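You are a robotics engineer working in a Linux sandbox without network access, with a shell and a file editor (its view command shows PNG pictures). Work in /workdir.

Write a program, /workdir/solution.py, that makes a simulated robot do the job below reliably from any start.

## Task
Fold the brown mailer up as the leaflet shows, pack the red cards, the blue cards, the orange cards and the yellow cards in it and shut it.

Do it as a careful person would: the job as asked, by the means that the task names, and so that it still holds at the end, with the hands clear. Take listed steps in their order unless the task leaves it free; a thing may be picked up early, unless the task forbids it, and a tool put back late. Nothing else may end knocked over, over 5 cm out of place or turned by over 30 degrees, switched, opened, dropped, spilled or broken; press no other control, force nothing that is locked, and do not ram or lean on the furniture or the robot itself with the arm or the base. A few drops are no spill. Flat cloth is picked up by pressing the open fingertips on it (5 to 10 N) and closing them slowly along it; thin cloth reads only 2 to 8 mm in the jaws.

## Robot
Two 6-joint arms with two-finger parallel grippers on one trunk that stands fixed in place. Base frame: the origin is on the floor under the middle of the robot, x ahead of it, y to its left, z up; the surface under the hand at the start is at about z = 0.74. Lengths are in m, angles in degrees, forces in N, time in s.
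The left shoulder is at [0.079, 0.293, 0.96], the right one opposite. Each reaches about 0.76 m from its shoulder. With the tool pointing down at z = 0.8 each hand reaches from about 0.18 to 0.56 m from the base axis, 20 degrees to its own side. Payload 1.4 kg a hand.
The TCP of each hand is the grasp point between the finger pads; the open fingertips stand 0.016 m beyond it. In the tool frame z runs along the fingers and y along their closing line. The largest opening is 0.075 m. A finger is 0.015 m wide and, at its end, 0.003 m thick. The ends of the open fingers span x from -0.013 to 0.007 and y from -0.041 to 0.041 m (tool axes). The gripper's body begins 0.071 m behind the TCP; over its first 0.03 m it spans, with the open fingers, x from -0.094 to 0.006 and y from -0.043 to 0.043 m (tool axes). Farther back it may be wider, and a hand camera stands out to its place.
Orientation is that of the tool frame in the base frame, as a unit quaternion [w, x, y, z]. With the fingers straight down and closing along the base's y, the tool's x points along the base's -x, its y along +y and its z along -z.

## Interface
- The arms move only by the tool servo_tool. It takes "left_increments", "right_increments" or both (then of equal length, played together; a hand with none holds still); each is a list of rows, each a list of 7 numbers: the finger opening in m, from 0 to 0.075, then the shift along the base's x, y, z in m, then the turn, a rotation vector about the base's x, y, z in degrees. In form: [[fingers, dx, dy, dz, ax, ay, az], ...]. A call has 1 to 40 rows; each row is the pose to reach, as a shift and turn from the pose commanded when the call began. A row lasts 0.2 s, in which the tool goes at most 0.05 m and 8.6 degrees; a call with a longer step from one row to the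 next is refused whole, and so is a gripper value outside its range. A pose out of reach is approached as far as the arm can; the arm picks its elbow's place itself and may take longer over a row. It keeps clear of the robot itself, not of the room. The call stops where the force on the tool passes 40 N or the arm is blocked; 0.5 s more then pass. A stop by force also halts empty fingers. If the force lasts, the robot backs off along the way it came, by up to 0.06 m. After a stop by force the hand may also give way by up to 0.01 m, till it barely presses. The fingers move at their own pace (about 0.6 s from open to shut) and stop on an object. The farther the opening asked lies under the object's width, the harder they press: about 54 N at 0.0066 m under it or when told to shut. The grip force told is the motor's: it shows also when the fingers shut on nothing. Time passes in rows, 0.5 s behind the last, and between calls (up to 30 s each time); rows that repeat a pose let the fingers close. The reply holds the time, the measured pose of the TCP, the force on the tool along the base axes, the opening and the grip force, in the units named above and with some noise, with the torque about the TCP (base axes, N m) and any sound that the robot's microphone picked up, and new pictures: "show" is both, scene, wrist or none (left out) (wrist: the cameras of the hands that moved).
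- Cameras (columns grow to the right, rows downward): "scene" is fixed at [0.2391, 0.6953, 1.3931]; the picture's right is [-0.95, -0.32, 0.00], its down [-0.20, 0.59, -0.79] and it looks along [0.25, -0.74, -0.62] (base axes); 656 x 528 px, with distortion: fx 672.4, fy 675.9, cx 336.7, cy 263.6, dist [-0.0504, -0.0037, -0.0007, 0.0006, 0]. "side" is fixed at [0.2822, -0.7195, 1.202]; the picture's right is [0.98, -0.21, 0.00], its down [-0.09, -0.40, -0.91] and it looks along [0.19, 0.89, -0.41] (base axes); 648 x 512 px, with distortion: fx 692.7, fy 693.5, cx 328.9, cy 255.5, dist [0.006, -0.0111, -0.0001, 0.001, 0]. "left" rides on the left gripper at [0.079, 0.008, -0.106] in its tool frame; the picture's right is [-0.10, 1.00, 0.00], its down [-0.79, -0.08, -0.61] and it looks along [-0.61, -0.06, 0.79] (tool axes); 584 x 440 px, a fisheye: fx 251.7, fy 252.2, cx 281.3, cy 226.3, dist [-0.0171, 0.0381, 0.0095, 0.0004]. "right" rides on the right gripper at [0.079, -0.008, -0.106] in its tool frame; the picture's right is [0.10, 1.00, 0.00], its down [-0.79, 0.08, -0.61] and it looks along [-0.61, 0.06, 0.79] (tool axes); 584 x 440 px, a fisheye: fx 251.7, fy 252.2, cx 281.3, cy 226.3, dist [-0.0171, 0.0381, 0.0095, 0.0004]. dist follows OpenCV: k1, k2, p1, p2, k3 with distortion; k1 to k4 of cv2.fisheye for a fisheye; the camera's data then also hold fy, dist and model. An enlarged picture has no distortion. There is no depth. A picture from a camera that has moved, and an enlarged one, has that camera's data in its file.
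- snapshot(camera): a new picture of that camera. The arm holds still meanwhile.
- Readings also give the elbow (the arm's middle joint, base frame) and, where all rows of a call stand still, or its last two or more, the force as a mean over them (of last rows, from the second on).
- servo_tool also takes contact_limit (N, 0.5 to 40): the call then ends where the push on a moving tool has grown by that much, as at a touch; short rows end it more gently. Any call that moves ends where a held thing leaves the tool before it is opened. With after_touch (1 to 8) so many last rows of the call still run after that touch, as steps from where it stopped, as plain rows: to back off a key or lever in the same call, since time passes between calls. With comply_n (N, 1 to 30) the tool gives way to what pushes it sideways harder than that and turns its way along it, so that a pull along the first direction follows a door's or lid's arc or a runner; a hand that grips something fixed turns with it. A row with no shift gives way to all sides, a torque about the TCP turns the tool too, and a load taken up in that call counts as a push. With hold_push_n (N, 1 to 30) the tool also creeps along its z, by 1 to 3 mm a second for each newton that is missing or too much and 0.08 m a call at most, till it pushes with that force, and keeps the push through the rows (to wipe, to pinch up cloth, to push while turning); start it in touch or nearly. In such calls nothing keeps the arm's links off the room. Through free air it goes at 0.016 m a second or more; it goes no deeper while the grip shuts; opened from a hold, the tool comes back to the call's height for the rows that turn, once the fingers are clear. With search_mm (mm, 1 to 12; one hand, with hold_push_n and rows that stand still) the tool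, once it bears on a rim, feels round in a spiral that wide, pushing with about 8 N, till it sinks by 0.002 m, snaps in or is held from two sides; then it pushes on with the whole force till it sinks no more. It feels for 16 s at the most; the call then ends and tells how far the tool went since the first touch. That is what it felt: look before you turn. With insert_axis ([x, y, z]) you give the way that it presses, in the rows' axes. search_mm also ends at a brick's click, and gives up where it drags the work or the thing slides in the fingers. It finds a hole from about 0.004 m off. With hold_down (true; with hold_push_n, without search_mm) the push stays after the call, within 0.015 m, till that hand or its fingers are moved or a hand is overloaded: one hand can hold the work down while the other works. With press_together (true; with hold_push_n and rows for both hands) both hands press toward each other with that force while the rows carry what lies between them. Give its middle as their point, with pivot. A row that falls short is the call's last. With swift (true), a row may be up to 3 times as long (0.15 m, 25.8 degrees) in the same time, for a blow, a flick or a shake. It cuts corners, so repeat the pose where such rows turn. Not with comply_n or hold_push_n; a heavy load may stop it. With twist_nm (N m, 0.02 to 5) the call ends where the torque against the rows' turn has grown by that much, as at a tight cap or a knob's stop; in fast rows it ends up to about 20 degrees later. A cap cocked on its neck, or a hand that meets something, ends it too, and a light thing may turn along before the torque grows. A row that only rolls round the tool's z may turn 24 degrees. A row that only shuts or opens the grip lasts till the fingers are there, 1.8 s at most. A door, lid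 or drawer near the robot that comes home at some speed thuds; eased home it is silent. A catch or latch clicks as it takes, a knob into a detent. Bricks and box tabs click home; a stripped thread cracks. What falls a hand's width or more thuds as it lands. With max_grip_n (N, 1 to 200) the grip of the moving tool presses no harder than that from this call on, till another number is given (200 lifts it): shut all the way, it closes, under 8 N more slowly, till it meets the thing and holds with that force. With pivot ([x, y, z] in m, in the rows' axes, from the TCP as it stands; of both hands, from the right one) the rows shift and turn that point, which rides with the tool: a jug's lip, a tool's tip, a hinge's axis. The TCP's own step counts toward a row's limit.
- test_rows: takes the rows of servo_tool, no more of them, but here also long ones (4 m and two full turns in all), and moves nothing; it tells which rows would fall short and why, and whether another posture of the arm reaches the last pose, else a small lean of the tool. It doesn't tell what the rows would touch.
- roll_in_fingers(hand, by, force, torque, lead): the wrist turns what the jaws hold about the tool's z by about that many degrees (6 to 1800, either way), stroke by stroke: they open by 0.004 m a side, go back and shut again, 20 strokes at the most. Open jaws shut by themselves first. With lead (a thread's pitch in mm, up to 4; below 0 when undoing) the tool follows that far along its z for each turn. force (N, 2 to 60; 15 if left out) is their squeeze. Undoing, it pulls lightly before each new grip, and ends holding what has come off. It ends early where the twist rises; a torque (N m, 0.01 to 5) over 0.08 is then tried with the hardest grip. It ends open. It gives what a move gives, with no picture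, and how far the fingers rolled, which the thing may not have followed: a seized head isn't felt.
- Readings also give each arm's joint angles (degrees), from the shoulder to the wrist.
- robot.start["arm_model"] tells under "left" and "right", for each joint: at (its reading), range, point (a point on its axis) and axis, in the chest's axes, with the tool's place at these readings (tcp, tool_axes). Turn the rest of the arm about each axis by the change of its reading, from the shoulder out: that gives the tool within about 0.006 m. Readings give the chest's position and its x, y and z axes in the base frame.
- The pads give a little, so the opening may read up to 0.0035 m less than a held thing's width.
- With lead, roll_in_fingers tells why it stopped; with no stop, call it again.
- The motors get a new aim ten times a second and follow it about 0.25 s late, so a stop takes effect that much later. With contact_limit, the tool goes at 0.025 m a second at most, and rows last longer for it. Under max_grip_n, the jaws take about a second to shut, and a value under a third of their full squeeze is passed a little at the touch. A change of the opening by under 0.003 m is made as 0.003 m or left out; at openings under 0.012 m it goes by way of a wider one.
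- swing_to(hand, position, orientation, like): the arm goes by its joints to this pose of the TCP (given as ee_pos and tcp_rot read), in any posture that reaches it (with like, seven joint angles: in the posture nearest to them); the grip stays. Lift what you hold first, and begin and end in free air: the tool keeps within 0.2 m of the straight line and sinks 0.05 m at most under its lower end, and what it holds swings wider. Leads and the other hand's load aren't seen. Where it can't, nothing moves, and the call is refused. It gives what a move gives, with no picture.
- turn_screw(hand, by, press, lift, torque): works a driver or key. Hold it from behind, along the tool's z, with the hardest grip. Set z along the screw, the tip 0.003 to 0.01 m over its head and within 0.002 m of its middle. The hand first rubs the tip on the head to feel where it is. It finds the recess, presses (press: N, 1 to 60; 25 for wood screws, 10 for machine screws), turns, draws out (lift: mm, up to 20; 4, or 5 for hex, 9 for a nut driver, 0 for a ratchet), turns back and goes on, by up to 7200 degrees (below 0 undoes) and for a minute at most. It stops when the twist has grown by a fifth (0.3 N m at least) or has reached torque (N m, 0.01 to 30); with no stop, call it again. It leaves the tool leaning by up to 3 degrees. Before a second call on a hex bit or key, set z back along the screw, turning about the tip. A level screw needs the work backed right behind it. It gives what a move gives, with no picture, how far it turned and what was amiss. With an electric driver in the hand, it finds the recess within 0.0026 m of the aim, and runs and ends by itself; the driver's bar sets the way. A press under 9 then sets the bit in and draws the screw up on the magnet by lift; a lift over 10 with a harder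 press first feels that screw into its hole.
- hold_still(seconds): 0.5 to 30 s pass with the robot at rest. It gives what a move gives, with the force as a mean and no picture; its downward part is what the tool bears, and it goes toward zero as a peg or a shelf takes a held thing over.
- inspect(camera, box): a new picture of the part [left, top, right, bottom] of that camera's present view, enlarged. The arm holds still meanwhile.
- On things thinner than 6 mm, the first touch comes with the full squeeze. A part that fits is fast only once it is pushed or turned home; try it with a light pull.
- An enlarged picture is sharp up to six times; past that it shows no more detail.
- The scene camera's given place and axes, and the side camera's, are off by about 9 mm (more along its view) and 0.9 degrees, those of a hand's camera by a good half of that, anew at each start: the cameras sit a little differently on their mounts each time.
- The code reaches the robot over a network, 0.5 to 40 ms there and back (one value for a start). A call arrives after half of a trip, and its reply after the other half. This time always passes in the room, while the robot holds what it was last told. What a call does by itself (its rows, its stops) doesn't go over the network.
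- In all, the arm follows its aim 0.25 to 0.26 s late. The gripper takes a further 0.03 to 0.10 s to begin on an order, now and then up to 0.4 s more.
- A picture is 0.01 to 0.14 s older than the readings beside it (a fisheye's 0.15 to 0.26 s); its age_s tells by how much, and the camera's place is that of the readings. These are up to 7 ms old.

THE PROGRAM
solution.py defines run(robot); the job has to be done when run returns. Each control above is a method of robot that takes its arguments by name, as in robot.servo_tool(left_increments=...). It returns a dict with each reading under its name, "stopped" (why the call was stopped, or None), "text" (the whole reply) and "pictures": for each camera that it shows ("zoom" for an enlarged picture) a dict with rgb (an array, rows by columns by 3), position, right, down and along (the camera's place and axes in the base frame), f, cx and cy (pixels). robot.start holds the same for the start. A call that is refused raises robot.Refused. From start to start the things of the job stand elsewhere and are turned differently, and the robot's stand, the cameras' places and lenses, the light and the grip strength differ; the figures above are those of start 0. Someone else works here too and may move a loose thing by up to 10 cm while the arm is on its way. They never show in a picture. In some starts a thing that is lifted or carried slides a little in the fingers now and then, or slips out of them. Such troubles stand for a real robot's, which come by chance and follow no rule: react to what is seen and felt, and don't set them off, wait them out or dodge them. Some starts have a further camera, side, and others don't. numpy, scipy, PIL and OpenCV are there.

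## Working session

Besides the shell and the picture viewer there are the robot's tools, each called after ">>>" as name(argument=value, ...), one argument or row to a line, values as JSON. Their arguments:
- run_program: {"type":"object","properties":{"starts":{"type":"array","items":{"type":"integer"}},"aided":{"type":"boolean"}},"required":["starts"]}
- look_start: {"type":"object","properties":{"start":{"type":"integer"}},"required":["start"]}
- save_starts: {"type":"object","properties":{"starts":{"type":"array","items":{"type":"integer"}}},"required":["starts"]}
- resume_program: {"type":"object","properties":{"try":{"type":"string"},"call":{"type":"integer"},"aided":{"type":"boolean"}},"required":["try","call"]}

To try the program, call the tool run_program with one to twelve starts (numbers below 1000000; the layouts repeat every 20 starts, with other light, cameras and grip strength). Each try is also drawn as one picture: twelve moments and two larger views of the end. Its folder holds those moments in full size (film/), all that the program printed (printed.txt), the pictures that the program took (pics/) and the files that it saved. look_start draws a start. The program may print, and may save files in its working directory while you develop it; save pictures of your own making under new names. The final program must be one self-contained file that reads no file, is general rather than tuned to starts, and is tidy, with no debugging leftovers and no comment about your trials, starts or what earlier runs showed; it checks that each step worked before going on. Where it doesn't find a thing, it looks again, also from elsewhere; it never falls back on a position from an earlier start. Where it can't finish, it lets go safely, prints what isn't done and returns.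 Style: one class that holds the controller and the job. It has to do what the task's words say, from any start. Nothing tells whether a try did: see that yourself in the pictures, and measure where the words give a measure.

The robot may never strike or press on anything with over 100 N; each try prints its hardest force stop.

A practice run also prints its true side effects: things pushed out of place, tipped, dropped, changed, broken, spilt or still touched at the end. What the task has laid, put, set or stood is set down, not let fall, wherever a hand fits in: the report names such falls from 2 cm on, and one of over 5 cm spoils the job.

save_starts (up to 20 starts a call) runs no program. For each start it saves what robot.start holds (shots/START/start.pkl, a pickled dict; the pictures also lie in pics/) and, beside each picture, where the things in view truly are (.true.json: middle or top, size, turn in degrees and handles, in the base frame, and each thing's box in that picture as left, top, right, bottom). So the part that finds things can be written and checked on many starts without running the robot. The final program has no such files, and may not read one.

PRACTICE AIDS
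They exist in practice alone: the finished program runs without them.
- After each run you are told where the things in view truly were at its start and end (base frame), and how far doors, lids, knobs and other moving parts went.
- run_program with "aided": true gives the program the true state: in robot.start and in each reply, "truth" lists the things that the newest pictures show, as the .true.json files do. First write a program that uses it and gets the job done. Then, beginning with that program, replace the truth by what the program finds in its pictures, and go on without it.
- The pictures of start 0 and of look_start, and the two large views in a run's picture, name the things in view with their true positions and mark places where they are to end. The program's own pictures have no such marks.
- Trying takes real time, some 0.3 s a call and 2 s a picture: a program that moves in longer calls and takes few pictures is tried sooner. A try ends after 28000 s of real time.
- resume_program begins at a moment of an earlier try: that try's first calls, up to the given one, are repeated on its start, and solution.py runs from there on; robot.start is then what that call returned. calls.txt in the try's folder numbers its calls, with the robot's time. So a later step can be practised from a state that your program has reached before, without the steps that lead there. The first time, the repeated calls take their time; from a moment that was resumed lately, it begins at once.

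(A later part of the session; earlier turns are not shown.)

```bash
cd /workdir && cat src/30_fold.py
```

```text
    # ---- Holding ----

    def place(self, way):
        return apply(inv(self.box) @ way.pose, TIP)

    def route(self, s, way, height, wide=None):
        """Way points that rise to a height, go round the mailer that wide, and come down to the way point."""
        ways = [self.shifted(w, max(0, height - self.place(w)[2]) * W) for w in (self.goal[s], way)]
        if wide:
            ways[1:1] = [self.shifted(w, max(0, wide - s * self.place(w)[1]) * s * V) for w in ways]
        return ways + [way]

    def hold_down(self, s, spot, R, span=0, slant=20, force=20.0):
        way = self.way([*spot, HALF], R, span, CORNER)
        self.move({s: self.route(s, self.shifted(way, 16 * W - slant * U), 75) + [self.shifted(way, 9 * W)]})
        self.move({s: [way, self.shifted(way, push=-force * W)]}, speed=60)

    def lift_off(self, s, slant=12):
        here = self.shifted(self.goal[s])
        self.move({s: [here, here, self.shifted(here, 12 * W)]}, speed=80)
        above = self.shifted(here, 75 * W - slant * U)
        self.move({s: [self.shifted(here, 18 * W - slant * U), above, self.shifted(above, max(0, 130 - s * self.place(here)[1]) * s * V)]})

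    def park(self, *hands, ahead=0):
        """Takes hands up beside the mailer, where their cameras see all of it."""
        x, y = np.clip(self.box[:2, 3], (300, -60), (400, 70))
        ways = {}
        for s in hands:
            R = lean(s, 0, 25, 50 + ahead / 2)
            ways[s] = self.route(s, Way(pose(R, [x - 20 + ahead, y + s * 165, TABLE + 150] - R @ TIP), 75, np.zeros(3)), 150)
        self.move(ways, speed=160, rest=1)

    # ---- Creasing ----

    def pinch_up(self, s, edge, inward, R, length, force, angle=32):
        """Raises a flat panel with one hand: one fingertip presses on the card beyond the crease while
        the other squeezes the panel's edge and rolls it up. Tells whether the edge stayed on the pad."""
        across, axis = V * np.sign(inward @ R[:, 1]), np.cross(W, inward)
        foot = edge + (length + 74) / 2 * inward + HALF * W

        def reach(a):
            return foot - edge - length * ((1 - cos(a)) * inward + sin(a) * W) + HALF * W

        def at(a, grip, push=0.0, more=0):
            d = reach(a)
            roll = np.degrees(np.arctan2(-d[2], d @ inward)) + more
            span = 75 if grip == 75 else np.linalg.norm(d)
            way = self.way(foot, turn(axis, roll) @ R, grip, CORNER + across * span / 2, -push * W)
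            return way._replace(at=CORNER + across * span / 5)

        self.move({s: self.route(s, self.shifted(at(0, 75), 10 * W), 75)})
        self.move({s: [at(0, 75), at(0, 75, force)]}, speed=50, rest=1)
        self.move({s: at(0, 20, force)}, speed=400, rest=7, max_grip_n=0.6 * force)
        first = self.opening(s)
        if first > length:
            self.move({s: [at(a, 20, force, 5) for a in np.linspace(0, angle, 5)[1:]]}, speed=50, rest=1)
        held = first > length and self.opening(s) > length - 6
        self.note('pinch', first, self.opening(s), self.tip(s, CORNER - across * self.opening(s) / 2)[2])
        self.move({s: self.goal[s]._replace(grip=75)}, speed=400, rest=3, max_grip_n=200)
        loose = self.shifted(self.goal[s])
        self.move({s: [loose, self.shifted(loose, 12 * W - 6 * inward), self.shifted(at(0, 75), 40 * W - 8 * inward)]}, speed=80)
        return held

    def pad_arc(self, crease, inward, R, length, angles, push=0.0, bite=13):
        """Way points of a finger pad that folds a panel: first by its edge, then by its face."""
        pad = TIP - V * 20 * np.sign(inward @ R[:, 1])
        slope = np.degrees(np.arcsin(inward @ R[:, 2]))
        ways = []
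        for a in angles:
            along, normal = sin(a) * W - cos(a) * inward, -sin(a) * inward - cos(a) * W
            reach = bite * (sin(slope) * inward - cos(slope) * W if a < 90 - slope else -along)
            place = crease + length * along + HALF * normal + reach
            force = push * np.interp(a, [12, 40], [0, 1])
            ways.append(self.way(place + max(0, 2 - place[2]) * W, R, 40, pad, -force * normal))
        return ways

    def fold_over(self, s, line, inward, length, R, hold, first, most, push):
        """Gets a pad under a panel's raised edge and folds the panel over while the other hand holds."""
        arc = self.pad_arc(line, inward, R, length, np.linspace(max(12, first - 15), most, 15), push)
        self.move({s: self.route(s, self.shifted(arc[0], 25 * W - 18 * inward), 45) + [self.shifted(arc[0], 4 * W - 10 * inward)]}, speed=90)
        self.hold_down(-s, *hold)
        self.move({s: [self.shifted(arc[0], -6 * inward)] + arc}, speed=50, rest=3)
        self.peek('pressed')
        self.dwell(30)
        back = self.pad_arc(line, inward, R, length, np.linspace(most, 60, 7))
        self.move({s: back + [self.shifted(back[-1], 48 * W - 8 * inward)]}, speed=80)
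        self.lift_off(-s)

    def dwell(self, seconds):
        """Card that is held folded springs back less."""
        for _ in range(round(seconds / 30)):
            self.reading = self.robot.hold_still(seconds=30)

    def make_room(self, s):
        """Takes the other hand out to its own side."""
        other = self.goal[-s]
        rise, shift = max(0, 85 - self.place(other)[2]) * W, max(0, 190 + s * self.place(other)[1]) * -s * V
        self.move({-s: [self.shifted(other, rise), self.shifted(other, rise + shift)]})

    def lift_panel(self, name, s, *pinch):
        """Gets a flat panel's edge off the table, so that a finger finds room under it."""
        def attempt(_):
            self.make_room(s)
            self.angles[name] = 12 if self.pinch_up(s, *pinch) else 3
            self.look(name)

        self.insist(lambda: self.angles.get(name, 0) > 6, attempt, 'a panel does not come off the table', 6)

    def crease_wing(self, s, most):
        name = 'wing', s
        self.lift_panel(name, s, np.array([200, s * 130, 0]), -s * V, lean(s, 0, 33), 48, 20)
        self.fold_over(s, np.array([200, s * 82, 0]), -s * V, 48, lean(s, 20, 33), ((185, -s * 26), lean(-s, 22, 25)), self.angles[name], most, 4.5)
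        self.angles[name] = 90
        self.look(name)

    def lift_side(self, s):
        self.lift_panel(('inner', s), s, np.array([0, s * 213.2, 0]), -s * V, lean(s, 0, 15), 59, 20, 36)

    def crease_front_wall(self, s, most):
        self.lift_panel('front', s, np.array([-121.7, s * 40, 0]), U, lean(s, 0, 20, 90), 57.7, 26, 36)
        self.fold_over(s, np.array([-64, s * 22, 0]), U, 57.7, lean(s, -18, 38, 90), ((23, -s * 30), lean(-s, -2, 36, 90), 0, 0, 25), self.angles['front'], most, 7)
        self.angles.update({'front': 86, ('front ear', s): -20, ('front ear', -s): -20})
        self.look('front', ('front ear', s), ('front ear', -s))

    def slide(self, target):
        """Draws the blank over the table with a fingertip on each side wall."""
        def spot(s, box, height=0.0, push=(0, 0, 0)):
            R, u = lean(s, 0, 4, 80), np.clip(285 - apply(self.box, s * 135 * V)[0], 10, 50)
            return Way(pose(R, apply(box, (u, s * 135, HALF + height)) - R @ TIP), 0, np.array(push, float))

        press = -12 * W
        self.move({s: self.route(s, spot(s, self.box, 9), 75) for s in HAND})
        self.move({s: [spot(s, self.box), spot(s, self.box, 0, press)] for s in HAND}, speed=40, rest=1)
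        drag = {s: press + 6 * unit((spot(s, target).pose - spot(s, self.box).pose)[:3, 3] + 1e-6) for s in HAND}
        self.move({s: [spot(s, blend(self.box, target, t), 0, drag[s]) for t in np.linspace(0, 1, 5)] for s in HAND}, speed=60, rest=1)
        self.move({s: [spot(s, target, 0, press), spot(s, target), spot(s, target, 75)] for s in HAND}, speed=80)
        self.box = target
        self.look()

    def sweep(self, crease, angle, panel, spot, R, push=0.0, gap=0.0, grip=0.0, finger=(1, -1), sideways=False):
        """The way point that pushes a panel with a crease at that angle."""
        shape = {**self.angles, crease: angle}
        way = self.against(shape, panel, spot, R, grip, finger, gap)
        normal, z = panel_poses(shape)[panel][:3, 2], R[:, 2]
        if sideways:
            normal = normal + 0.7 * max(0, -z @ normal) / z[1] * V
        return self.shifted(way, push=push * normal)

    def above_table(self, way, height=1.5):
        low = apply(inv(self.box) @ way.pose, finger_points(way.grip))[:, 2].min()
        return way._replace(pose=self.shifted(way, max(0, height - HALF - low) * W).pose)

    def crease_flap(self, s, most):
        def at(a, push=0.0, gap=0.0):
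            spot = np.interp(a, [60, 150], [284, 281]), s * np.interp(a, [15, 50, 150], [65, 58, 52])
            R, grip = lean(s, np.interp(a, [60, 130], [56, 45]), 18), np.interp(a, [100, 140], [40, 0])
            return self.above_table(self.sweep('flap', a, 'flap', spot, R, push, gap, grip, (s,), True))

        self.lift_panel('flap', s, np.array([298, s * 40, 0]), -U, lean(s, 0, 38, 90), 51.4, 24, 36)
        first = self.angles['flap']
        start = at(first, gap=1)
        self.move({s: self.route(s, self.shifted(start, 22 * s * V + 5 * W), 75, 130)})
        self.hold_down(-s, (160, s * 15), lean(-s, 28, 28), force=24)
        self.move({s: [start] + [at(a, np.interp(a - first, [0, 25], [0, 6.5])) for a in np.linspace(first, most, 16)]}, speed=50, rest=3)
        self.peek('pressed', at=(200, 0, 20))
        self.dwell(30)
        back = [at(a) for a in np.linspace(most, 45, 7)]
        self.move({s: back + [self.shifted(back[-1], 50 * s * V + 50 * W)]}, speed=80)
        self.angles['flap'] = 75
        self.lift_off(-s)
        self.look('flap')

    def crease_back_wall(self, s, most):
        """Takes the lid by a wing and carries it over the base, nearly level: that folds the back wall
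        forward and the lid back, out of the hands' way. Then draws the blank to the station."""
        def at(a, pitch, grip=0.0, force=0.0, height=19.5):
            lid = panel_poses({'back': a, 'lid': pitch - a})['lid']
            way = self.way(apply(lid, (148, s * 82, height)), lid[:3, :3] @ lean(s), grip, np.zeros(3), force * (cos(a) * W - sin(a) * U))
            return way._replace(at=apply(inv(way.pose) @ self.box @ lid, (105, s * (82 - 35 * sin(a)), 0)))

        R, first = lean(-s, 12, 34, 90), self.angles.get('back', 0)
        pitch = first + self.angles.get('lid', 0)
        self.move({s: self.route(s, at(first, pitch, 40, height=78), 62) + [at(first, pitch, 40)]})
        self.hold_down(-s, (-22, -s * 21), R, slant=0, force=26)
        self.move({s: at(first, pitch)}, speed=60, rest=4)
        self.note('wing grip', self.opening(s))
        arc = np.linspace(first, most, 10)[1:]
        force = np.interp(arc, [30, 70], [9.5, 7.3])
        self.move({s: [at(a, a / 12, 0, f) for a, f in zip(arc, force)],
                   -s: [self.shifted(self.goal[-s], push=0.85 * f * sin(a) * U - 26 * W) for a, f in zip(arc, force)]}, speed=60, rest=2)
        self.peek('z')
        self.dwell(30)
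        self.move({s: [at(a, 12) for a in np.linspace(most, 92, 5)], -s: self.shifted(self.goal[-s], push=-18 * W)}, speed=60, rest=2)
        self.lift_off(-s, slant=0)
        self.make_room(s)
        self.angles.update(back=88, lid=-75)
        self.box = self.station = self.far
        self.move({s: at(92, 12)}, speed=70, rest=2)
        self.move({s: at(92, 12, 30)}, speed=100, rest=2)
        self.move({s: at(92, 12, 30, height=75)})
        self.angles.update({'back': 75, 'lid': -70, ('back ear', s): -10, ('back ear', -s): -10})
        self.look('back', 'lid', ('back ear', s), ('back ear', -s))

    def crease_ear(self, s, end, most):
        """Folds an ear in past the right angle; `end` is 1 at the back and -1 at the front."""
        name = ('back ear' if end > 0 else 'front ear', s)

        def at(a, push=0.0, gap=0.0):
            R = lean(s, 52, 32) if end > 0 else lean(s, np.interp(a, [100, 140], [-12, 0]), 38, 90)
            return self.sweep(name, a, name, (end * 87, s * 135), R, push, gap)

        first = self.angles.get(name, 0)
        start = at(first, gap=12)
        self.hold_base(-s)
        self.move({s: self.route(s, self.shifted(start, 30 * s * V + 25 * W), 85, 175) + [start]})
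        self.move({s: [at(a, np.interp(a - first, [0, 30], [0, 1.8])) for a in np.linspace(first, most, 12)]}, speed=50, rest=3)
        self.peek('pressed')
        self.dwell(30)
        back = [at(a) for a in np.linspace(most, 65, 6)]
        self.move({s: back + [self.shifted(back[-1], 45 * s * V + 25 * W)]}, speed=80)
        self.angles[name] = 82
        self.lift_off(-s, slant=0)
        self.look(name, name[0].split()[0], 'lid')

    def hold_base(self, s):
        self.hold_down(s, (-14, s * 34), lean(s, 0, 28, 84), slant=0, force=18)

    def hold_ear(self, s):
        """Takes a back ear and presses it onto the base, which sets the back wall upright."""
        ear, first = ('back ear', s), self.angles['back']

        def at(a, grip=0.0, down=0.0):
            place = apply(panel_poses({**self.angles, 'back': a})[ear], (92, s * 130, 0))
            return self.way(place, turn(V, 90 - a) @ lean(s, 0, 32, 90 - self.angles[ear]), grip, TIP, -down * W)

        self.move({s: self.route(s, self.shifted(at(first, 36), 42 * W), 90)})
        self.settle(s)
        self.move({s: at(first, 36)}, speed=80)
        self.move({s: at(first)}, speed=60, rest=3)
        self.move({s: [at(a, 0, 5) for a in np.linspace(first, 90, 4)] + [at(90, 0, 16)]}, speed=50)
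        self.angles['back'] = 90
        self.note('ear grip', self.opening(s))

    def roll_side(self, s):
        """The near hand raises a side wall against the ears and bends its inner half over them. The
        other hand pinches it flat, and the near hand presses the tabs into their slots."""
        inner = ('inner', s)

        def behind(outer, top, inward=0.0, down=0.0, gap=0.0):
            shape = {('outer', s): outer, ('top', s): top, inner: self.angles[inner] + min(outer, 5)}
            spot = np.interp(outer, [30, 90], [0, 30]), s * np.interp(outer, [0, 30, 70], [208, 196, 175])
            R = lean(s, np.interp(outer, [20, 80], [44, 59]), np.interp(outer, [20, 80], [24, 8]))
            way = self.above_table(self.against(shape, inner, spot, R, np.interp(outer, [60, 90], [0, 48]), (-s,), gap))
            return self.shifted(way, push=-s * inward * V - down * W)

        def on_top(down):
            return self.way((32, s * 78, 56), lean(s, 61, 9), 42, TIP - s * V * 21, -down * W)._replace(at=TIP - s * V * 21 - 12 * W)

        def astride(v, w, down=0.0, gap=0.0):
            grip = 94.8 - v + gap
            return self.way((-16, s * v, w), lean(s, 0, 34), grip, TIP - s * V * grip / 2, -down * W)

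        def show(tag):
            self.note(self.tip(s, TIP - s * V * self.opening(s) / 2), self.load(s), self.tip(-s, TIP - s * V * self.opening(-s) / 2), self.opening(-s), self.heard)
            self.peek(tag, half=130, at=(0, s * 60, 50))

        self.move({s: self.route(s, self.shifted(behind(0, 0, gap=2), 22 * s * V + 6 * W), 85, 200)})
        rise = [behind(a, min(a, 6), min(a / 8, 2.3) * sin(a), -min(a / 8, 2.3) * cos(a)) for a in np.linspace(0, 90, 10)]
        self.move({s: [behind(0, 0, gap=2)] + rise}, speed=50)
        self.move({s: [behind(90, *stage) for stage in ((15, 6, 3), (30, 4.5, 6.5), (50, 2, 8.5), (70, 0.8, 9))] + [on_top(9)]}, speed=40, rest=1)
        show('over')
        loose = self.shifted(self.goal[-s])
        free = loose._replace(grip=30) if self.place(loose)[2] > 10 else loose
        rise = (85 - self.place(loose)[2]) * W
        self.move({-s: [loose, loose, free, free, self.shifted(free, 15 * W), self.shifted(free, rise), astride(20, 85, gap=-30), astride(62, 76, gap=10)]}, speed=80)
        show('above')
        self.settle(-s)
        self.move({-s: [astride(62, 50, 1, 8), astride(63, 38, 5, 3), astride(65, 24, 4, 1), astride(68, 9, 3, 1)],
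                   s: [on_top(9), on_top(9), on_top(4), on_top(1)]}, speed=40)
        show('down')
        self.move({-s: [astride(76, 8, 1), astride(85.8, 8)._replace(grip=0)]}, speed=30, rest=4)
        show('pinched')
        self.move({-s: self.goal[-s]}, rest=2, max_grip_n=4)
        for force in (12, 18, 22, 25, 28):
            self.move({s: on_top(force)}, speed=40, rest=3)
            show('press %d' % force)
            if self.heard:
                break
        else:
            self.move({-s: self.goal[-s]._replace(grip=12)}, rest=4)
            show('eased')
        self.release_side(s)

    def release_side(self, s):
        free = self.shifted(self.goal[-s], grip=30 if self.heard else 60)
        self.move({-s: free, s: self.shifted(self.goal[s], push=-6 * W)}, speed=100, rest=3, max_grip_n=200)
        self.move({-s: [self.shifted(free, 70 * W - 16 * U), self.shifted(free, 75 * W - 16 * U - 120 * s * V)]}, speed=80)
        loose = self.shifted(self.goal[s])
        self.move({s: [loose, loose, self.shifted(loose, 9 * W + 8 * s * V), self.shifted(loose, 25 * W + 70 * s * V)]}, speed=80)
        self.angles.update({('outer', s): 90, ('top', s): 90, ('inner', s): 90})
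        latched, self.heard = self.heard, []
        self.look(('outer', s), 'back', 'lid')
        if not latched and not MOCK:
            raise Setback('no click')

    def wall_grip(self, s, ahead, grip, rise=0.0, down=0.0):
        return self.way((-27 - rise / 4, s * 90, 42 + rise), lean(s, 0, ahead), grip, TIP, -down * W)

    def carry_box(self, s, station):
        self.move({s: self.route(s, self.wall_grip(s, 25, 30, 35), 85) + [self.wall_grip(s, 25, 30)]})
        self.move({s: self.wall_grip(s, 25, 0)}, speed=80, rest=3)
        self.box = station
        self.move({s: self.wall_grip(s, 25, 0)}, speed=60, rest=2)
        self.move({s: self.wall_grip(s, 25, 30)}, speed=80, rest=2)

    def lid_push(self, s, a, push=0.0, gap=0.0):
        spot = np.interp(a, [-30, 10], [208, 225]), s * np.interp(a, [-20, 30], [62, 30])
        return self.sweep('lid', a, 'lid', spot, lean(s, np.interp(a, [0, 30, 70], [58, 50, 35]), 12), push, gap)

    def raise_lid(self, s, most=28):
        """One hand holds a side wall while the other swings the lid up and past upright."""
        first = self.angles['lid']
        start, free, held = self.lid_push(s, first, gap=8), self.wall_grip(-s, 52, 30), self.wall_grip(-s, 52, 0)
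        self.move({-s: free, s: self.route(s, self.shifted(start, 50 * s * V), 85, 170) + [start]})
        self.move({-s: [held, held, self.shifted(held, push=-8 * W)]}, speed=80, rest=2)
        self.move({s: [self.lid_push(s, a, np.interp(a - first, [0, 20], [0, 2.3])) for a in np.linspace(first, most, 14)]}, speed=60, rest=1)
        self.peek('raised', half=150, at=(0, 0, 80))
        self.move({s: [self.lid_push(s, most), self.lid_push(s, -10)]}, speed=80)
        self.move({-s: [held, free, free, self.shifted(free, 26 * W - 24 * U), self.shifted(free, 34 * W - 24 * U - 60 * s * V)]}, speed=80)
        self.angles['lid'] = 3

    def hold_wall(self, s, force=20):
        way = self.way((5, s * 91, 59.8), lean(s, 32, 10), 0, CORNER + s * 2.5 * V)
        self.move({s: [self.shifted(way, 20 * W + 50 * s * V), self.shifted(way, 7 * W)]}, speed=80, rest=1)
        self.settle(s)
        self.move({s: [way, self.shifted(way, push=-force * W)]}, speed=40, rest=1)

    def bend_lid(self, s, most=76):
        self.move({s: [self.lid_push(s, a, np.interp(a, [0, 20], [0, 2.3])) for a in np.linspace(0, most, 8)]}, speed=60, rest=1)
        self.peek('bent', half=150, at=(0, 0, 80))
        self.dwell(30)
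        back = [self.lid_push(s, a) for a in np.linspace(most, 22, 5)]
        self.move({s: back + [self.shifted(back[-1], 50 * W + 60 * s * V)]}, speed=80)
        self.angles['lid'] = 0.654 * most - 8

    def ridge_grip(self, s, lid, flap, grip, out, pressing=True):
        """The way point with one fingertip on the lid and the other on the flap, astride their crease."""
        poses = panel_poses({**self.angles, 'lid': lid, 'flap': flap})
        (along, _, up), (down, _, front) = -poses['lid'][:3, :3].T, poses['flap'][:3, :3].T * [[1], [1], [-1]]
        R = lean(s, out, 28, 90)
        span = grip * R[:, 1] * np.sign(R[0, 1])
        behind, below = np.linalg.lstsq(np.c_[along, -down], span + HALF * (front - up), rcond=None)[0]
        on_flap = min(220, 4.5 * max(0, flap - self.angles['flap'])) / below
        on_lid = (min(234, 6 * max(0, lid - self.angles['lid'])) - on_flap * (below + 124.3 * cos(flap))) / (124.3 - behind)
        place = apply(poses['lid'], (246.6, 0, 0)) + behind * along + HALF * up - span / 2
        return self.way(place, R, grip, CORNER, -pressing * (on_flap * front + on_lid * up))

    def shut_lid(self, s, flap=112):
        def show(tag):
            self.note(self.tip(s, CORNER), self.place(self.goal[s]), self.load(s), self.heard)
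            self.peek(tag, half=130, at=(0, 0, 80))

        lid, rest = self.angles['lid'], self.angles['flap']
        start = self.ridge_grip(s, lid, rest, 48, 5)
        self.move({s: self.route(s, self.shifted(start, 25 * W), 175)})
        self.move({s: [start, self.ridge_grip(s, 50, (rest + flap) / 2, 45, -5), self.ridge_grip(s, 55, flap, 42, -12)]}, speed=40, rest=2)
        show('bent in')
        self.move({s: [self.ridge_grip(s, a, flap, 42, -15) for a in (62, 67, 72)]}, speed=40, rest=2)
        show('entered')

        def on_lid(a, force, grip=66, out=8):
            R = lean(s, out, 28, 90)
            lid = panel_poses({**self.angles, 'lid': a})['lid']
            return self.way(apply(lid, (206, 0, -HALF)), R, grip, CORNER + V * np.sign(R[0, 1]) * grip / 2, force * lid[:3, 2])

        self.move({s: on_lid(72, 3, out=0)}, speed=40, rest=2)
        show('let go')
        for force in (5, 9, 14):
            self.move({s: on_lid(90, force)}, speed=40, rest=3)
            show('press %d' % force)
        self.dwell(30)
        up = self.shifted(on_lid(90, 0), 80 * W + 20 * U)
        self.move({s: [on_lid(90, 0), up, self.shifted(up, 190 * s * V)]}, speed=60)
        self.angles['lid'] = 90
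        self.peek('shut', half=150, at=(0, 0, 80))
        self.dwell(30)
        self.peek('later', half=150, at=(0, 0, 80))

    # ---- The job ----

    def insist(self, done, attempt, failure, tries=4):
        for count in range(tries + 1):
            if done():
                return
            if count < tries:
                attempt(count)
        raise Setback(failure)

    def at_station(self):
        off = inv(self.station) @ self.box
        return np.linalg.norm(off[:2, 3]) < 14 and off[0, 0] > cos(4)

    def arrange(self):
        """Clears the table and slides the blank to its station, where either is needed."""
        def attempt(_):
            self.slide(self.station)
            self.clear_table()

        self.clear_table()
        self.insist(self.at_station, attempt, 'the blank does not slide into reach')

    def crease(self, name, least, fold, most):
        """Folds a crease, farther each time, till it stays at the least angle."""
        def attempt(count):
            self.arrange()
            fold(most + 7 * count)

        self.insist(lambda: self.angles.get(name, 0) >= least, attempt, 'a crease does not stay folded')

    def crease_lid(self):
        self.crease('flap', 66, partial(self.crease_flap, RIGHT), 100)
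        for s in HAND:
            self.crease(('wing', s), 83, partial(self.crease_wing, s), 155)

    def crease_walls(self):
        self.crease('back', 55, partial(self.crease_back_wall, LEFT), 144)
        self.crease('front', 75, partial(self.crease_front_wall, RIGHT), 152)
        for s in HAND:
            self.arrange()
            self.lift_side(s)

    def crease_ears(self):
        for s in HAND:
            for end, name in ((-1, 'front ear'), (1, 'back ear')):
                self.crease((name, s), 72, partial(self.crease_ear, s, end), 138)

    def build_side(self, s, first):
        if first:
            self.hold_ear(-s)
            self.peek('ear held')
        else:
            self.hold_base(-s)
        self.roll_side(s)

    def pack_all(self):
        def attempt(colour, _):
            taken = grown(footprint(panel_corners(self.box, self.angles)), 50)
            if not (self.pack(colour) or self.shift_pack(colour, taken, self.handy(self.side_of(self.packs[colour])))):
                raise Setback(f'no hand can get at the {colour} cards')
            self.look()

        for colour in COLOURS:
            self.insist(partial(self.in_box, colour), partial(attempt, colour), f'the {colour} cards are not in the mailer', 8)

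    def close_box(self):
        self.carry_box(LEFT, pose(turn(W, -22), self.far[:3, 3]))
        self.raise_lid(RIGHT)
        self.look('lid')
        self.hold_wall(LEFT)
        self.look('lid', hands=[RIGHT])
        self.bend_lid(RIGHT)
        self.look('lid', 'flap', hands=[RIGHT])
        self.shut_lid(RIGHT)
        self.lift_off(LEFT, slant=0)
        self.look('lid')
```

```bash
cd /workdir && cat src/05_vision.py src/20_look.py
```

```text
def rim(outline, step=5):
    """Points along an outline, and the outward direction at each."""
    points, normals = [], []
    for a, b in zip(outline, np.roll(outline, -1, 0)):
        count = max(1, round(np.linalg.norm(b - a) / step))
        normal = unit([b[1] - a[1], a[0] - b[0]])
        points += [a + (b - a) * (i + 0.5) / count for i in range(count)]
        normals += [-normal if inside(outline, ((a + b) / 2 + normal)[None])[0] else normal] * count
    return np.c_[points, np.zeros(len(points))], np.c_[normals, np.zeros(len(points))]


RIM, RIM_OUT = map(np.concatenate, zip(*(rim(p.outline) for p in PANELS.values())))
RIM_PANEL = np.concatenate([[i] * len(rim(p.outline)[0]) for i, p in enumerate(PANELS.values())])


def frames(box, angles):
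    poses = panel_poses(angles)
    return box @ np.array([poses[name] for name in PANELS])


def carried(poses, P):
    return np.einsum('nij,nj->ni', poses[:, :3, :3], P) + poses[:, :3, 3]


def first_hit(poses, eye, P, own):
    """How far behind each point the ray from the eye meets a panel other than the point's own."""
    behind = np.full(len(P), np.inf)
    for i, (T, panel) in enumerate(zip(poses, PANELS.values())):
        e, Q = apply(inv(T), eye), apply(inv(T), P)
        t = e[2] / (e[2] - Q[:, 2] + 1e-9)
        hit = e + t[:, None] * (Q - e)
        near = np.flatnonzero((own != i) & (t > 0) & (hit[:, :2] > panel.outline.min(0)).all(1) & (hit[:, :2] < panel.outline.max(0)).all(1))
        near = near[inside(panel.outline, hit[near])]
        behind[near] = np.minimum(behind[near], (t[near] - 1) * np.linalg.norm(Q[near] - e, axis=1))
    return behind


def visible_rim(poses, eye, panels):
    """Of these panels' faces toward the eye, the rim points that show: their numbers and flat coordinates."""
    index = np.flatnonzero(np.isin(RIM_PANEL, panels))
    own = RIM_PANEL[index]
    T = poses[own]
    facing = ((eye - carried(T, RIM[index])) * T[:, :3, 2]).sum(1) / np.linalg.norm(eye - carried(T, RIM[index]), axis=1)
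    flat = RIM[index] + HALF * np.sign(facing)[:, None] * W
    shows = (np.abs(facing) > 0.15) & (first_hit(poses, eye, carried(T, flat - 3.5 * RIM_OUT[index]), own) > 0)
    for beyond in (1, 3):
        shows &= first_hit(poses, eye, carried(T, RIM[index] + beyond * RIM_OUT[index]), own) > 2.5
    return index[shows], flat[shows]


def project(picture, P):
    """The pixels of points in the camera's frame."""
    fisheye = picture.get('model') == 'fisheye'
    radius = np.hypot(P[..., 0], P[..., 1]) + 1e-9
    angle = np.minimum(np.arctan2(radius, P[..., 2]), 1.4 if fisheye else 0.85)
    t = angle if fisheye else np.tan(angle)
    t = t * np.polyval([*list(picture.get('dist', []))[:4 if fisheye else 2][::-1], 1], t * t)
    focal = picture['f'], picture.get('fy', picture['f'])
    return P[..., :2] * (t / radius)[..., None] * focal + (picture['cx'], picture['cy'])


def sample(image, pixels):
    return cv2.remap(image, np.float32(pixels), None, cv2.INTER_LINEAR).astype(np.float32)


def camera_pose(picture):
    axes = Rotation.from_matrix(np.c_[picture['right'], picture['down'], picture['along']])
    return pose(axes.as_matrix(), 1000 * np.array(picture['position']))


def materials(rgb):
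    """A picture's masks of card, table and paper and of the packs' colours, and its shading."""
    r, g, b = cv2.GaussianBlur(rgb.astype(np.float32), (0, 0), 0.7).transpose(2, 0, 1)
    red, yellow = (r - g) / (r + g + 8), (g - b) / (g + b + 8)
    green = (red < 0.015) & (np.abs(yellow - 0.11) < 0.04) & (g > 50)
    red -= np.clip(np.median(np.append(red[green], -0.04)) + 0.04, -0.03, 0.035)
    orange = (red > np.where(r > 140, 0.16, 0.24)) & (yellow > 0.85 * red) & (yellow > 0.26)
    masks = dict(card=(red > 0.02) & (red < 0.24) & (yellow > 0.09) & (yellow < 0.22 + 0.9 * red) & (r > 25) & ~orange,
                 table=(red < 0.005) & (yellow > 0.02) & (yellow - red > 0.1) & (g > 25),
                 paper=(np.abs(red - 0.02) < 0.05) & (np.abs(yellow - 0.03) < 0.06) & (g > 130),
                 red=(red > 0.2) & (yellow < 0.65 * red), orange=orange,
                 yellow=(red > 0) & (red < 0.16) & (yellow > 0.22 + 0.9 * red),
                 blue=(red < -0.05) & (yellow < -0.04))
    return {'shade': np.log(r + 12), **{name: np.uint8(mask) for name, mask in masks.items()}}


def pixels(view, P):
    return project(view.picture, apply(inv(view.eye), P))


def from_above(view, material, height):
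    """A material's mask on the map's grid, at a height over the table."""
    return sample(view.maps[material], pixels(view, GRID + height * W))


def edge_evidence(view, poses, reach, panels=range(len(PANELS))):
    """Searches the picture across each visible rim point for the end of a plain card face. Gives the
    points' numbers and flat coordinates, their pixels and normals, and the evidence in half pixels."""
    index, flat = visible_rim(poses, view.eye[:3, 3], panels)
    T, out = poses[RIM_PANEL[index]], RIM_OUT[index]
    at, along, beyond = (pixels(view, carried(T, flat + d)) for d in (0, np.cross(out, W), out))
    normal = (along - at)[:, ::-1] * (1, -1)
    normal *= (np.sign((normal * (beyond - at)).sum(1)) / (np.linalg.norm(normal, axis=1) + 1e-9))[:, None]
    lines = at[:, None] + np.arange(-reach - 7, reach + 1.1, 0.5)[:, None] * normal[:, None]
    if not len(at):
        return index, flat, at, normal, np.zeros((0, 4 * reach + 1))
    shade, card, table = (sample(view.maps[name], lines) for name in ('shade', 'card', 'table'))
    step = np.abs(shade[:, 4:] - shade[:, :-4])
    rough = np.max([step[:, i:i - 12] for i in range(7)], 0)
    evidence = np.tanh(np.maximum(0, step[:, 12:] - 1.2 * rough - 0.02) / 0.2)
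    return index, flat, at, normal, (evidence - 0.3) * card[:, 8:-8] - 0.5 * table[:, 8:-8]


def support(views, box, angles, panels=range(len(PANELS)), reach=1):
    """For each rim point that the views should show, how well they do."""
    poses = frames(box, angles)
    return np.concatenate([edge_evidence(view, poses, reach, panels)[4].max(1) for view in views])


def nudged(T, x):
    return T @ pose(rot(np.radians(x[3:])), x[:3])


def refine(views, box, angles, play, loose, reaches):
    """Fits the mailer's place, the crease angles in `loose` and the cameras' poses to the pictures' edges.
    `play` and `loose` tell how far each may be off; gives all three anew."""
    spread = np.r_[play, list(loose.values()), np.ravel([np.repeat(view.play, 3) for view in views])]
    first = 3 + len(loose)

    def state(x):
        x = x * spread
        return (nudged(box, np.r_[x[:2], 0, 0, 0, x[2]]), {**angles, **{n: angles.get(n, 0) + d for n, d in zip(loose, x[3:])}},
                [view._replace(eye=nudged(view.eye, d)) for view, d in zip(views, x[first:].reshape(-1, 6))])

    def offsets(x, matches):
        *mailer, seen = state(x)
        poses = frames(*mailer)
        return np.concatenate([((pixels(view, carried(poses[own], flat)) - target) * normal).sum(1)
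                               for view, (own, flat, target, normal) in zip(seen, matches)])

    x = np.zeros(len(spread))
    for reach in reaches:
        *mailer, seen = state(x)
        matches = []
        for view in seen:
            index, flat, at, normal, evidence = edge_evidence(view, frames(*mailer), reach)
            shifts = np.linspace(-reach, reach, evidence.shape[1])
            peak = shifts[(evidence - 0.3 * np.abs(shifts) / reach).argmax(1)]
            weights = np.maximum(0, evidence) ** 2 * (np.abs(shifts - peak[:, None]) <= 1.5)
            good = weights.max(1) > 0.01
            target = at[good] + normal[good] * (weights[good] @ shifts / weights[good].sum(1))[:, None]
            matches.append((RIM_PANEL[index[good]], flat[good], target, normal[good]))
        error = offsets(x, matches)
        J = np.array([offsets(x + d, matches) - error for d in 1e-4 * np.eye(len(x))]).T / 1e-4
        step, scale = np.zeros(len(x)), max(0.7, reach / 4)
        for _ in range(6):
            weights = 0.4 / scale ** 2 / (1 + ((error + J @ step) / scale) ** 2) ** 1.5
            step = -np.linalg.solve(J.T @ (J * weights[:, None]) + np.eye(len(x)), J.T @ (weights * error) + x)
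        x += step
    return state(x)


def footprint(outlines):
    """A mask on the map's grid of what the hulls of these sets of points cover."""
    mask = np.zeros(GRID.shape[:2], np.uint8)
    for outline in outlines:
        cells = (np.asarray(outline)[:, 1::-1] - GRID[0, 0, 1::-1]) / CELL
        cv2.fillConvexPoly(mask, cv2.convexHull(np.int32(np.round(16 * cells))), 1, shift=4)
    return mask


def panel_corners(box, angles):
    return [apply(T, np.c_[p.outline, np.zeros(len(p.outline))]) for T, p in zip(frames(box, angles), PANELS.values())]


def grown(mask, by):
    """The mask grown by so many mm, or shrunk where that is below zero."""
    if by < 0:
        return ~grown(mask == 0, -by)
    return CELL * cv2.distanceTransform(np.uint8(mask == 0), cv2.DIST_L2, 5) <= by


def find_shape(views, box, angles, turns, within):
    """The mailer's rough place near the given one, from its shape against the table."""
    row, column = np.int32(np.round((box[:2, 3] - GRID[0, 0, :2]) / CELL))
    n = int(within / CELL)
    seen = [np.pad(from_above(view, 'card', 2) - from_above(view, 'table', 2), n) for view in views]
    best = -np.inf, None
    for angle in turns:
        turned, scores = nudged(box, [0, 0, 0, 0, 0, angle]), 0
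        for view, image in zip(views, seen):
            eye = view.eye[:3, 3]
            shape = footprint([eye + (P - eye) * (eye[2] - TABLE - 2) / np.maximum(eye[2] - P[:, 2:], 30) for P in panel_corners(turned, angles)])
            template = 0.4 * shape + 0.6 * (shape > grown(shape, -28)) - (grown(shape, 28) > shape)
            scores = scores + cv2.matchTemplate(image, np.float32(template), cv2.TM_CCORR)
        if scores.max() > best[0]:
            shift = CELL * (np.array(np.unravel_index(scores.argmax(), scores.shape)) - n)
            best = scores.max(), pose(np.eye(3), [*shift, 0]) @ turned
    return best[1]


def family(name):
    """The numbers of a panel and of all that hang on it."""
    return [list(PANELS).index(name)] + [i for child, p in PANELS.items() if p.parent == name for i in family(child)]


def scan_crease(views, box, angles, name, lowest, highest):
    """The angle of a crease at which the pictures show its panels' edges best."""
    tried = np.arange(lowest, highest + 1, 2.5)
    scores = [support(views, box, {**angles, name: a}, family(name), 2).sum() for a in tried]
    return tried[np.argmax(scores - 0.03 * np.abs(tried - angles.get(name, 0)))]


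def pack_corners(T):
    return apply(T, PACK * [(x, y, z) for z in (1, -1) for x, y in ((1, 1), (1, -1), (-1, -1), (-1, 1))])


def pack_pixels(views, colour, T):
    """Of the pixels that a pack at that pose covers: how many have its colour, its label's, and a wrong one."""
    counts = np.zeros(3)
    for view in views:
        hull = cv2.convexHull(np.float32(pixels(view, pack_corners(T))))[:, 0]
        low = np.maximum(np.int32(hull.min(0)) - 2, 0)
        window = np.s_[low[1]:max(0, int(hull[:, 1].max()) + 3), low[0]:max(0, int(hull[:, 0].max()) + 3)]
        part = {name: image[window] for name, image in view.maps.items()}
        wrong = 0.3 * part['card'] + sum(part[name] for name in ('table', *COLOURS) if name != colour)
        if wrong.size:
            mask = cv2.fillConvexPoly(np.zeros(wrong.shape, np.uint8), np.int32(16 * (hull - low)), 255, cv2.LINE_AA, 4) / 255
            counts += [(mask * image).sum() for image in (part[colour], part['paper'], wrong)]
    return counts


def find_pack(views, colour, where):
    """The pose of the pack of that colour that lies flat within a mask of the map, or None."""
    tint, label = (sum(from_above(view, name, 18) for view in views) for name in (colour, 'paper'))
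    tint, label = cv2.GaussianBlur(tint, (0, 0), 4), cv2.GaussianBlur(label, (0, 0), 2.5)
    likely = where * (tint + np.minimum(tint, label))
    spot = GRID[np.unravel_index(likely.argmax(), likely.shape)] + PACK[2] * W

    def at(x):
        return pose(turn(W, 2 * x[2]), spot + [x[0], x[1], 0])

    fits = [minimize(lambda x: pack_pixels(views, colour, at(x)) @ (-1, -0.7, 1), start, method='Nelder-Mead',
                     options=dict(initial_simplex=start + np.r_[np.zeros((1, 3)), 7 * np.eye(3)], xatol=0.2, fatol=2))
            for start in np.outer([0, 30, 60], W)]
    T = at(min(fits, key=lambda fit: fit.fun).x)
    tint, label, wrong = pack_pixels(views, colour, T)
    return T if tint > max(100, 1.2 * wrong, 0.4 * label) else None


def on_map(image, P):
    cells = np.clip(np.round((P[..., :2] - GRID[0, 0, :2]) / CELL).astype(int), 0, np.array(image.shape) - 1)
    return image[cells[..., 0], cells[..., 1]]


    # ---- Seeing ----

    def posture(self, s):
        """The joint angles, with the gears' backlash on the side that they last moved from."""
        return self.joints(s) - BACKLASH * self.drive[s][1] / JOINT_LAG

    def eye(self, s, q):
        return nudged(self.stand @ self.chain(s, q + self.slack(s, q))[0] @ self.mount[s], self.trim[s][6:])

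    def picture(self, camera):
        picture = self.robot.snapshot(camera=camera)['pictures'][camera]
        return View(picture, materials(picture['rgb']), camera_pose(picture), (9, 0.9))

    def view(self, s):
        return self.picture(HAND[s])._replace(eye=self.eye(s, self.posture(s)), play=(0.7, 0.2))

    def tour(self):
        """Takes each hand's camera round the lookouts; gives the hand, its posture and the view of each."""
        middle, shots = np.clip(self.box[1, 3], -40, 40), []

        def lookout(s, x, y, height, *tilt):
            R = lean(s, *tilt)
            return Way(pose(R, [x, middle + s * y, TABLE + height] - R @ TIP), 75, np.zeros(3))

        self.move({s: lookout(s, *LOOKOUTS[-1]) for s in HAND})
        for s in HAND:
            for place in LOOKOUTS:
                self.move({s: lookout(s, *place)}, speed=160, rest=1)
                shots.append((s, self.posture(s), self.view(s)))
        return shots

    def fit_arms(self, sights):
        """Sets the joints' offsets, the cameras' mounts, the trunk's stand and the blank's place so that
        each posture puts its camera where its picture of the blank was taken from."""
        box, spread = self.box, np.r_[12, 12, 1.2, 5, 0.5, 1, np.tile([1, 1, 1, 2, 2, 2, 4, 4, 5, 0.5, 0.5, 0.5], 2)]

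        def errors(x):
            y = x * spread
            self.box = nudged(box, [*y[:2], 0, 0, 0, y[2]])
            self.stand = hinge([*y[4:6], 0], np.array([380, 0, TABLE]), np.radians(1)) @ pose(np.eye(3), y[3] * W)
            self.trim = dict(zip(HAND, y[6:].reshape(2, 12)))
            gaps = [self.mount[s] @ inv(self.box @ seen) @ self.eye(s, q) @ inv(self.mount[s]) for s, q, seen in sights]
            return np.r_[np.ravel([np.r_[D[:3, 3], 3 * np.degrees(rotvec(D[:3, :3]))] for D in gaps]) / 0.6, x]

        fit = least_squares(errors, np.zeros(len(spread)), loss='soft_l1', f_scale=2, max_nfev=15)
        return 0.6 * np.sqrt(np.mean(errors(fit.x)[:6 * len(sights)] ** 2))

    def sight(self, view, search):
        """The view with its camera where the flat blank's edges put it, or None if they do not show."""
        if search:
            seen = find_shape([view], self.box, {}, np.arange(-9, 10, 3), 60)
            view = view._replace(eye=self.box @ inv(seen) @ view.eye)
        view, = refine([view._replace(play=(15, 3))], self.box, {}, (0.01,) * 3, {}, REACHES if search else REACHES[2:])[2]
        evidence = support([view], self.box, {})
        return view if (evidence > 0.2).sum() > max(120, 3 * (evidence < -0.15).sum()) else None

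    def calibrate(self):
        """The arms lie some degrees from their readings: measures that against the flat blank."""
        shots = self.tour()
        for search in (True, False):
            views = [self.sight(view._replace(eye=self.eye(s, q)), search) for s, q, view in shots]
            sights = [(s, q, inv(self.box) @ view.eye) for (s, q, _), view in zip(shots, views) if view]
            error = self.fit_arms(sights)
            self.note('calibration', [sum(t[0] == s for t in sights) for s in HAND], error * 10)
        self.log('tour', [(s, q, view.picture) for s, q, view in shots])
        return [view._replace(eye=self.eye(s, q)) for s, q, view in shots]

    def find_blank(self):
        start = self.robot.start['pictures']
        views = [View(p, materials(p['rgb']), camera_pose(p), (9, 0.9)) for p in (start[c] for c in ('scene', 'side') if c in start)]
        self.box = find_shape(views, pose(np.eye(3), [330, 0, TABLE + HALF]), {}, np.arange(-45, 46, 3), 220)
        self.box = refine(views, self.box, {}, (10, 10, 3), {}, REACHES)[0]

    def survey(self, views):
        """Maps the table, the packs, and how high the other things stand; chooses where to work."""
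        scene = self.picture('scene')
        self.scene = (self.sight(scene, True) or scene).eye
        green, paper = (sum(from_above(view, name, 0) for view in views) for name in ('table', 'paper'))
        top = GRID[grown(grown(green >= 4, -8), 8)]
        self.table, edge = footprint([top]) > 0, top[:, 0].min()
        self.find_packs(views)
        loose = grown(footprint(panel_corners(self.box, {}) + [pack_corners(T) for T in self.packs.values()]), 12)
        other = grown(grown((green < 2) & ~loose & (GRID[..., 0] > edge + 20), -8), 8)
        leaflet = other & (paper >= 2) & (GRID[..., 0] > 550)
        self.ground = np.max([60 * other, 1.9 * CELL * np.cumsum(leaflet, 0), 125 * (GRID[..., 0] < 175)], 0)
        middle = np.clip(self.box[1, 3], -55, 70)
        self.near, self.far = (pose(np.eye(3), [x, middle, TABLE + HALF]) for x in (np.clip(edge + 40, 275, 320), 395))
        self.station = self.near

    def find_packs(self, views, colours=COLOURS):
        """Tells whether all were seen."""
        found = {colour: find_pack(views, colour, self.table) for colour in colours}
        self.packs.update({colour: T for colour, T in found.items() if T is not None})
        return all(T is not None for T in found.values())

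    def match(self, views, box, creases):
        """The mailer's place and crease angles near the expected ones, and how well the views bear them out."""
        angles = dict(self.angles)
        box, _, views = refine(views, box, angles, (8, 8, 3), {}, REACHES[1:6])
        for name in creases:
            expected = angles.get(name, 0)
            angles[name] = scan_crease(views, box, angles, name, expected - 45, expected + 45)
        box, angles, views = refine(views, box, angles, (3, 3, 1), dict.fromkeys(angles, 3.0), REACHES[3:])
        return box, angles, np.mean(support(views, box, angles) > 0.2)

    def look(self, *creases, hands=HAND):
        """Finds the mailer and the packs anew, and measures the creases named."""
        for ahead in (0, 80):
            self.park(*hands, ahead=ahead)
            views = [self.view(s) for s in hands] + [self.picture('scene')._replace(eye=self.scene, play=(1, 0.1))]
            self.log('look', ([(v.picture, v.eye, v.play) for v in views], self.box, dict(self.angles), creases))
            box, angles, share = self.match(views, self.box, creases)
            if share < 0.4:
                moved = find_shape(views, self.box, self.angles, np.arange(-30, 31, 3), 130)
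                box, angles, share = max((box, angles, share), self.match(views, moved, creases), key=lambda fit: fit[2])
            self.share = share
            if share > 0.25:
                self.box, self.angles = box, angles
                self.find_packs(views)
                return
        raise Setback('the mailer is not to be seen')
```

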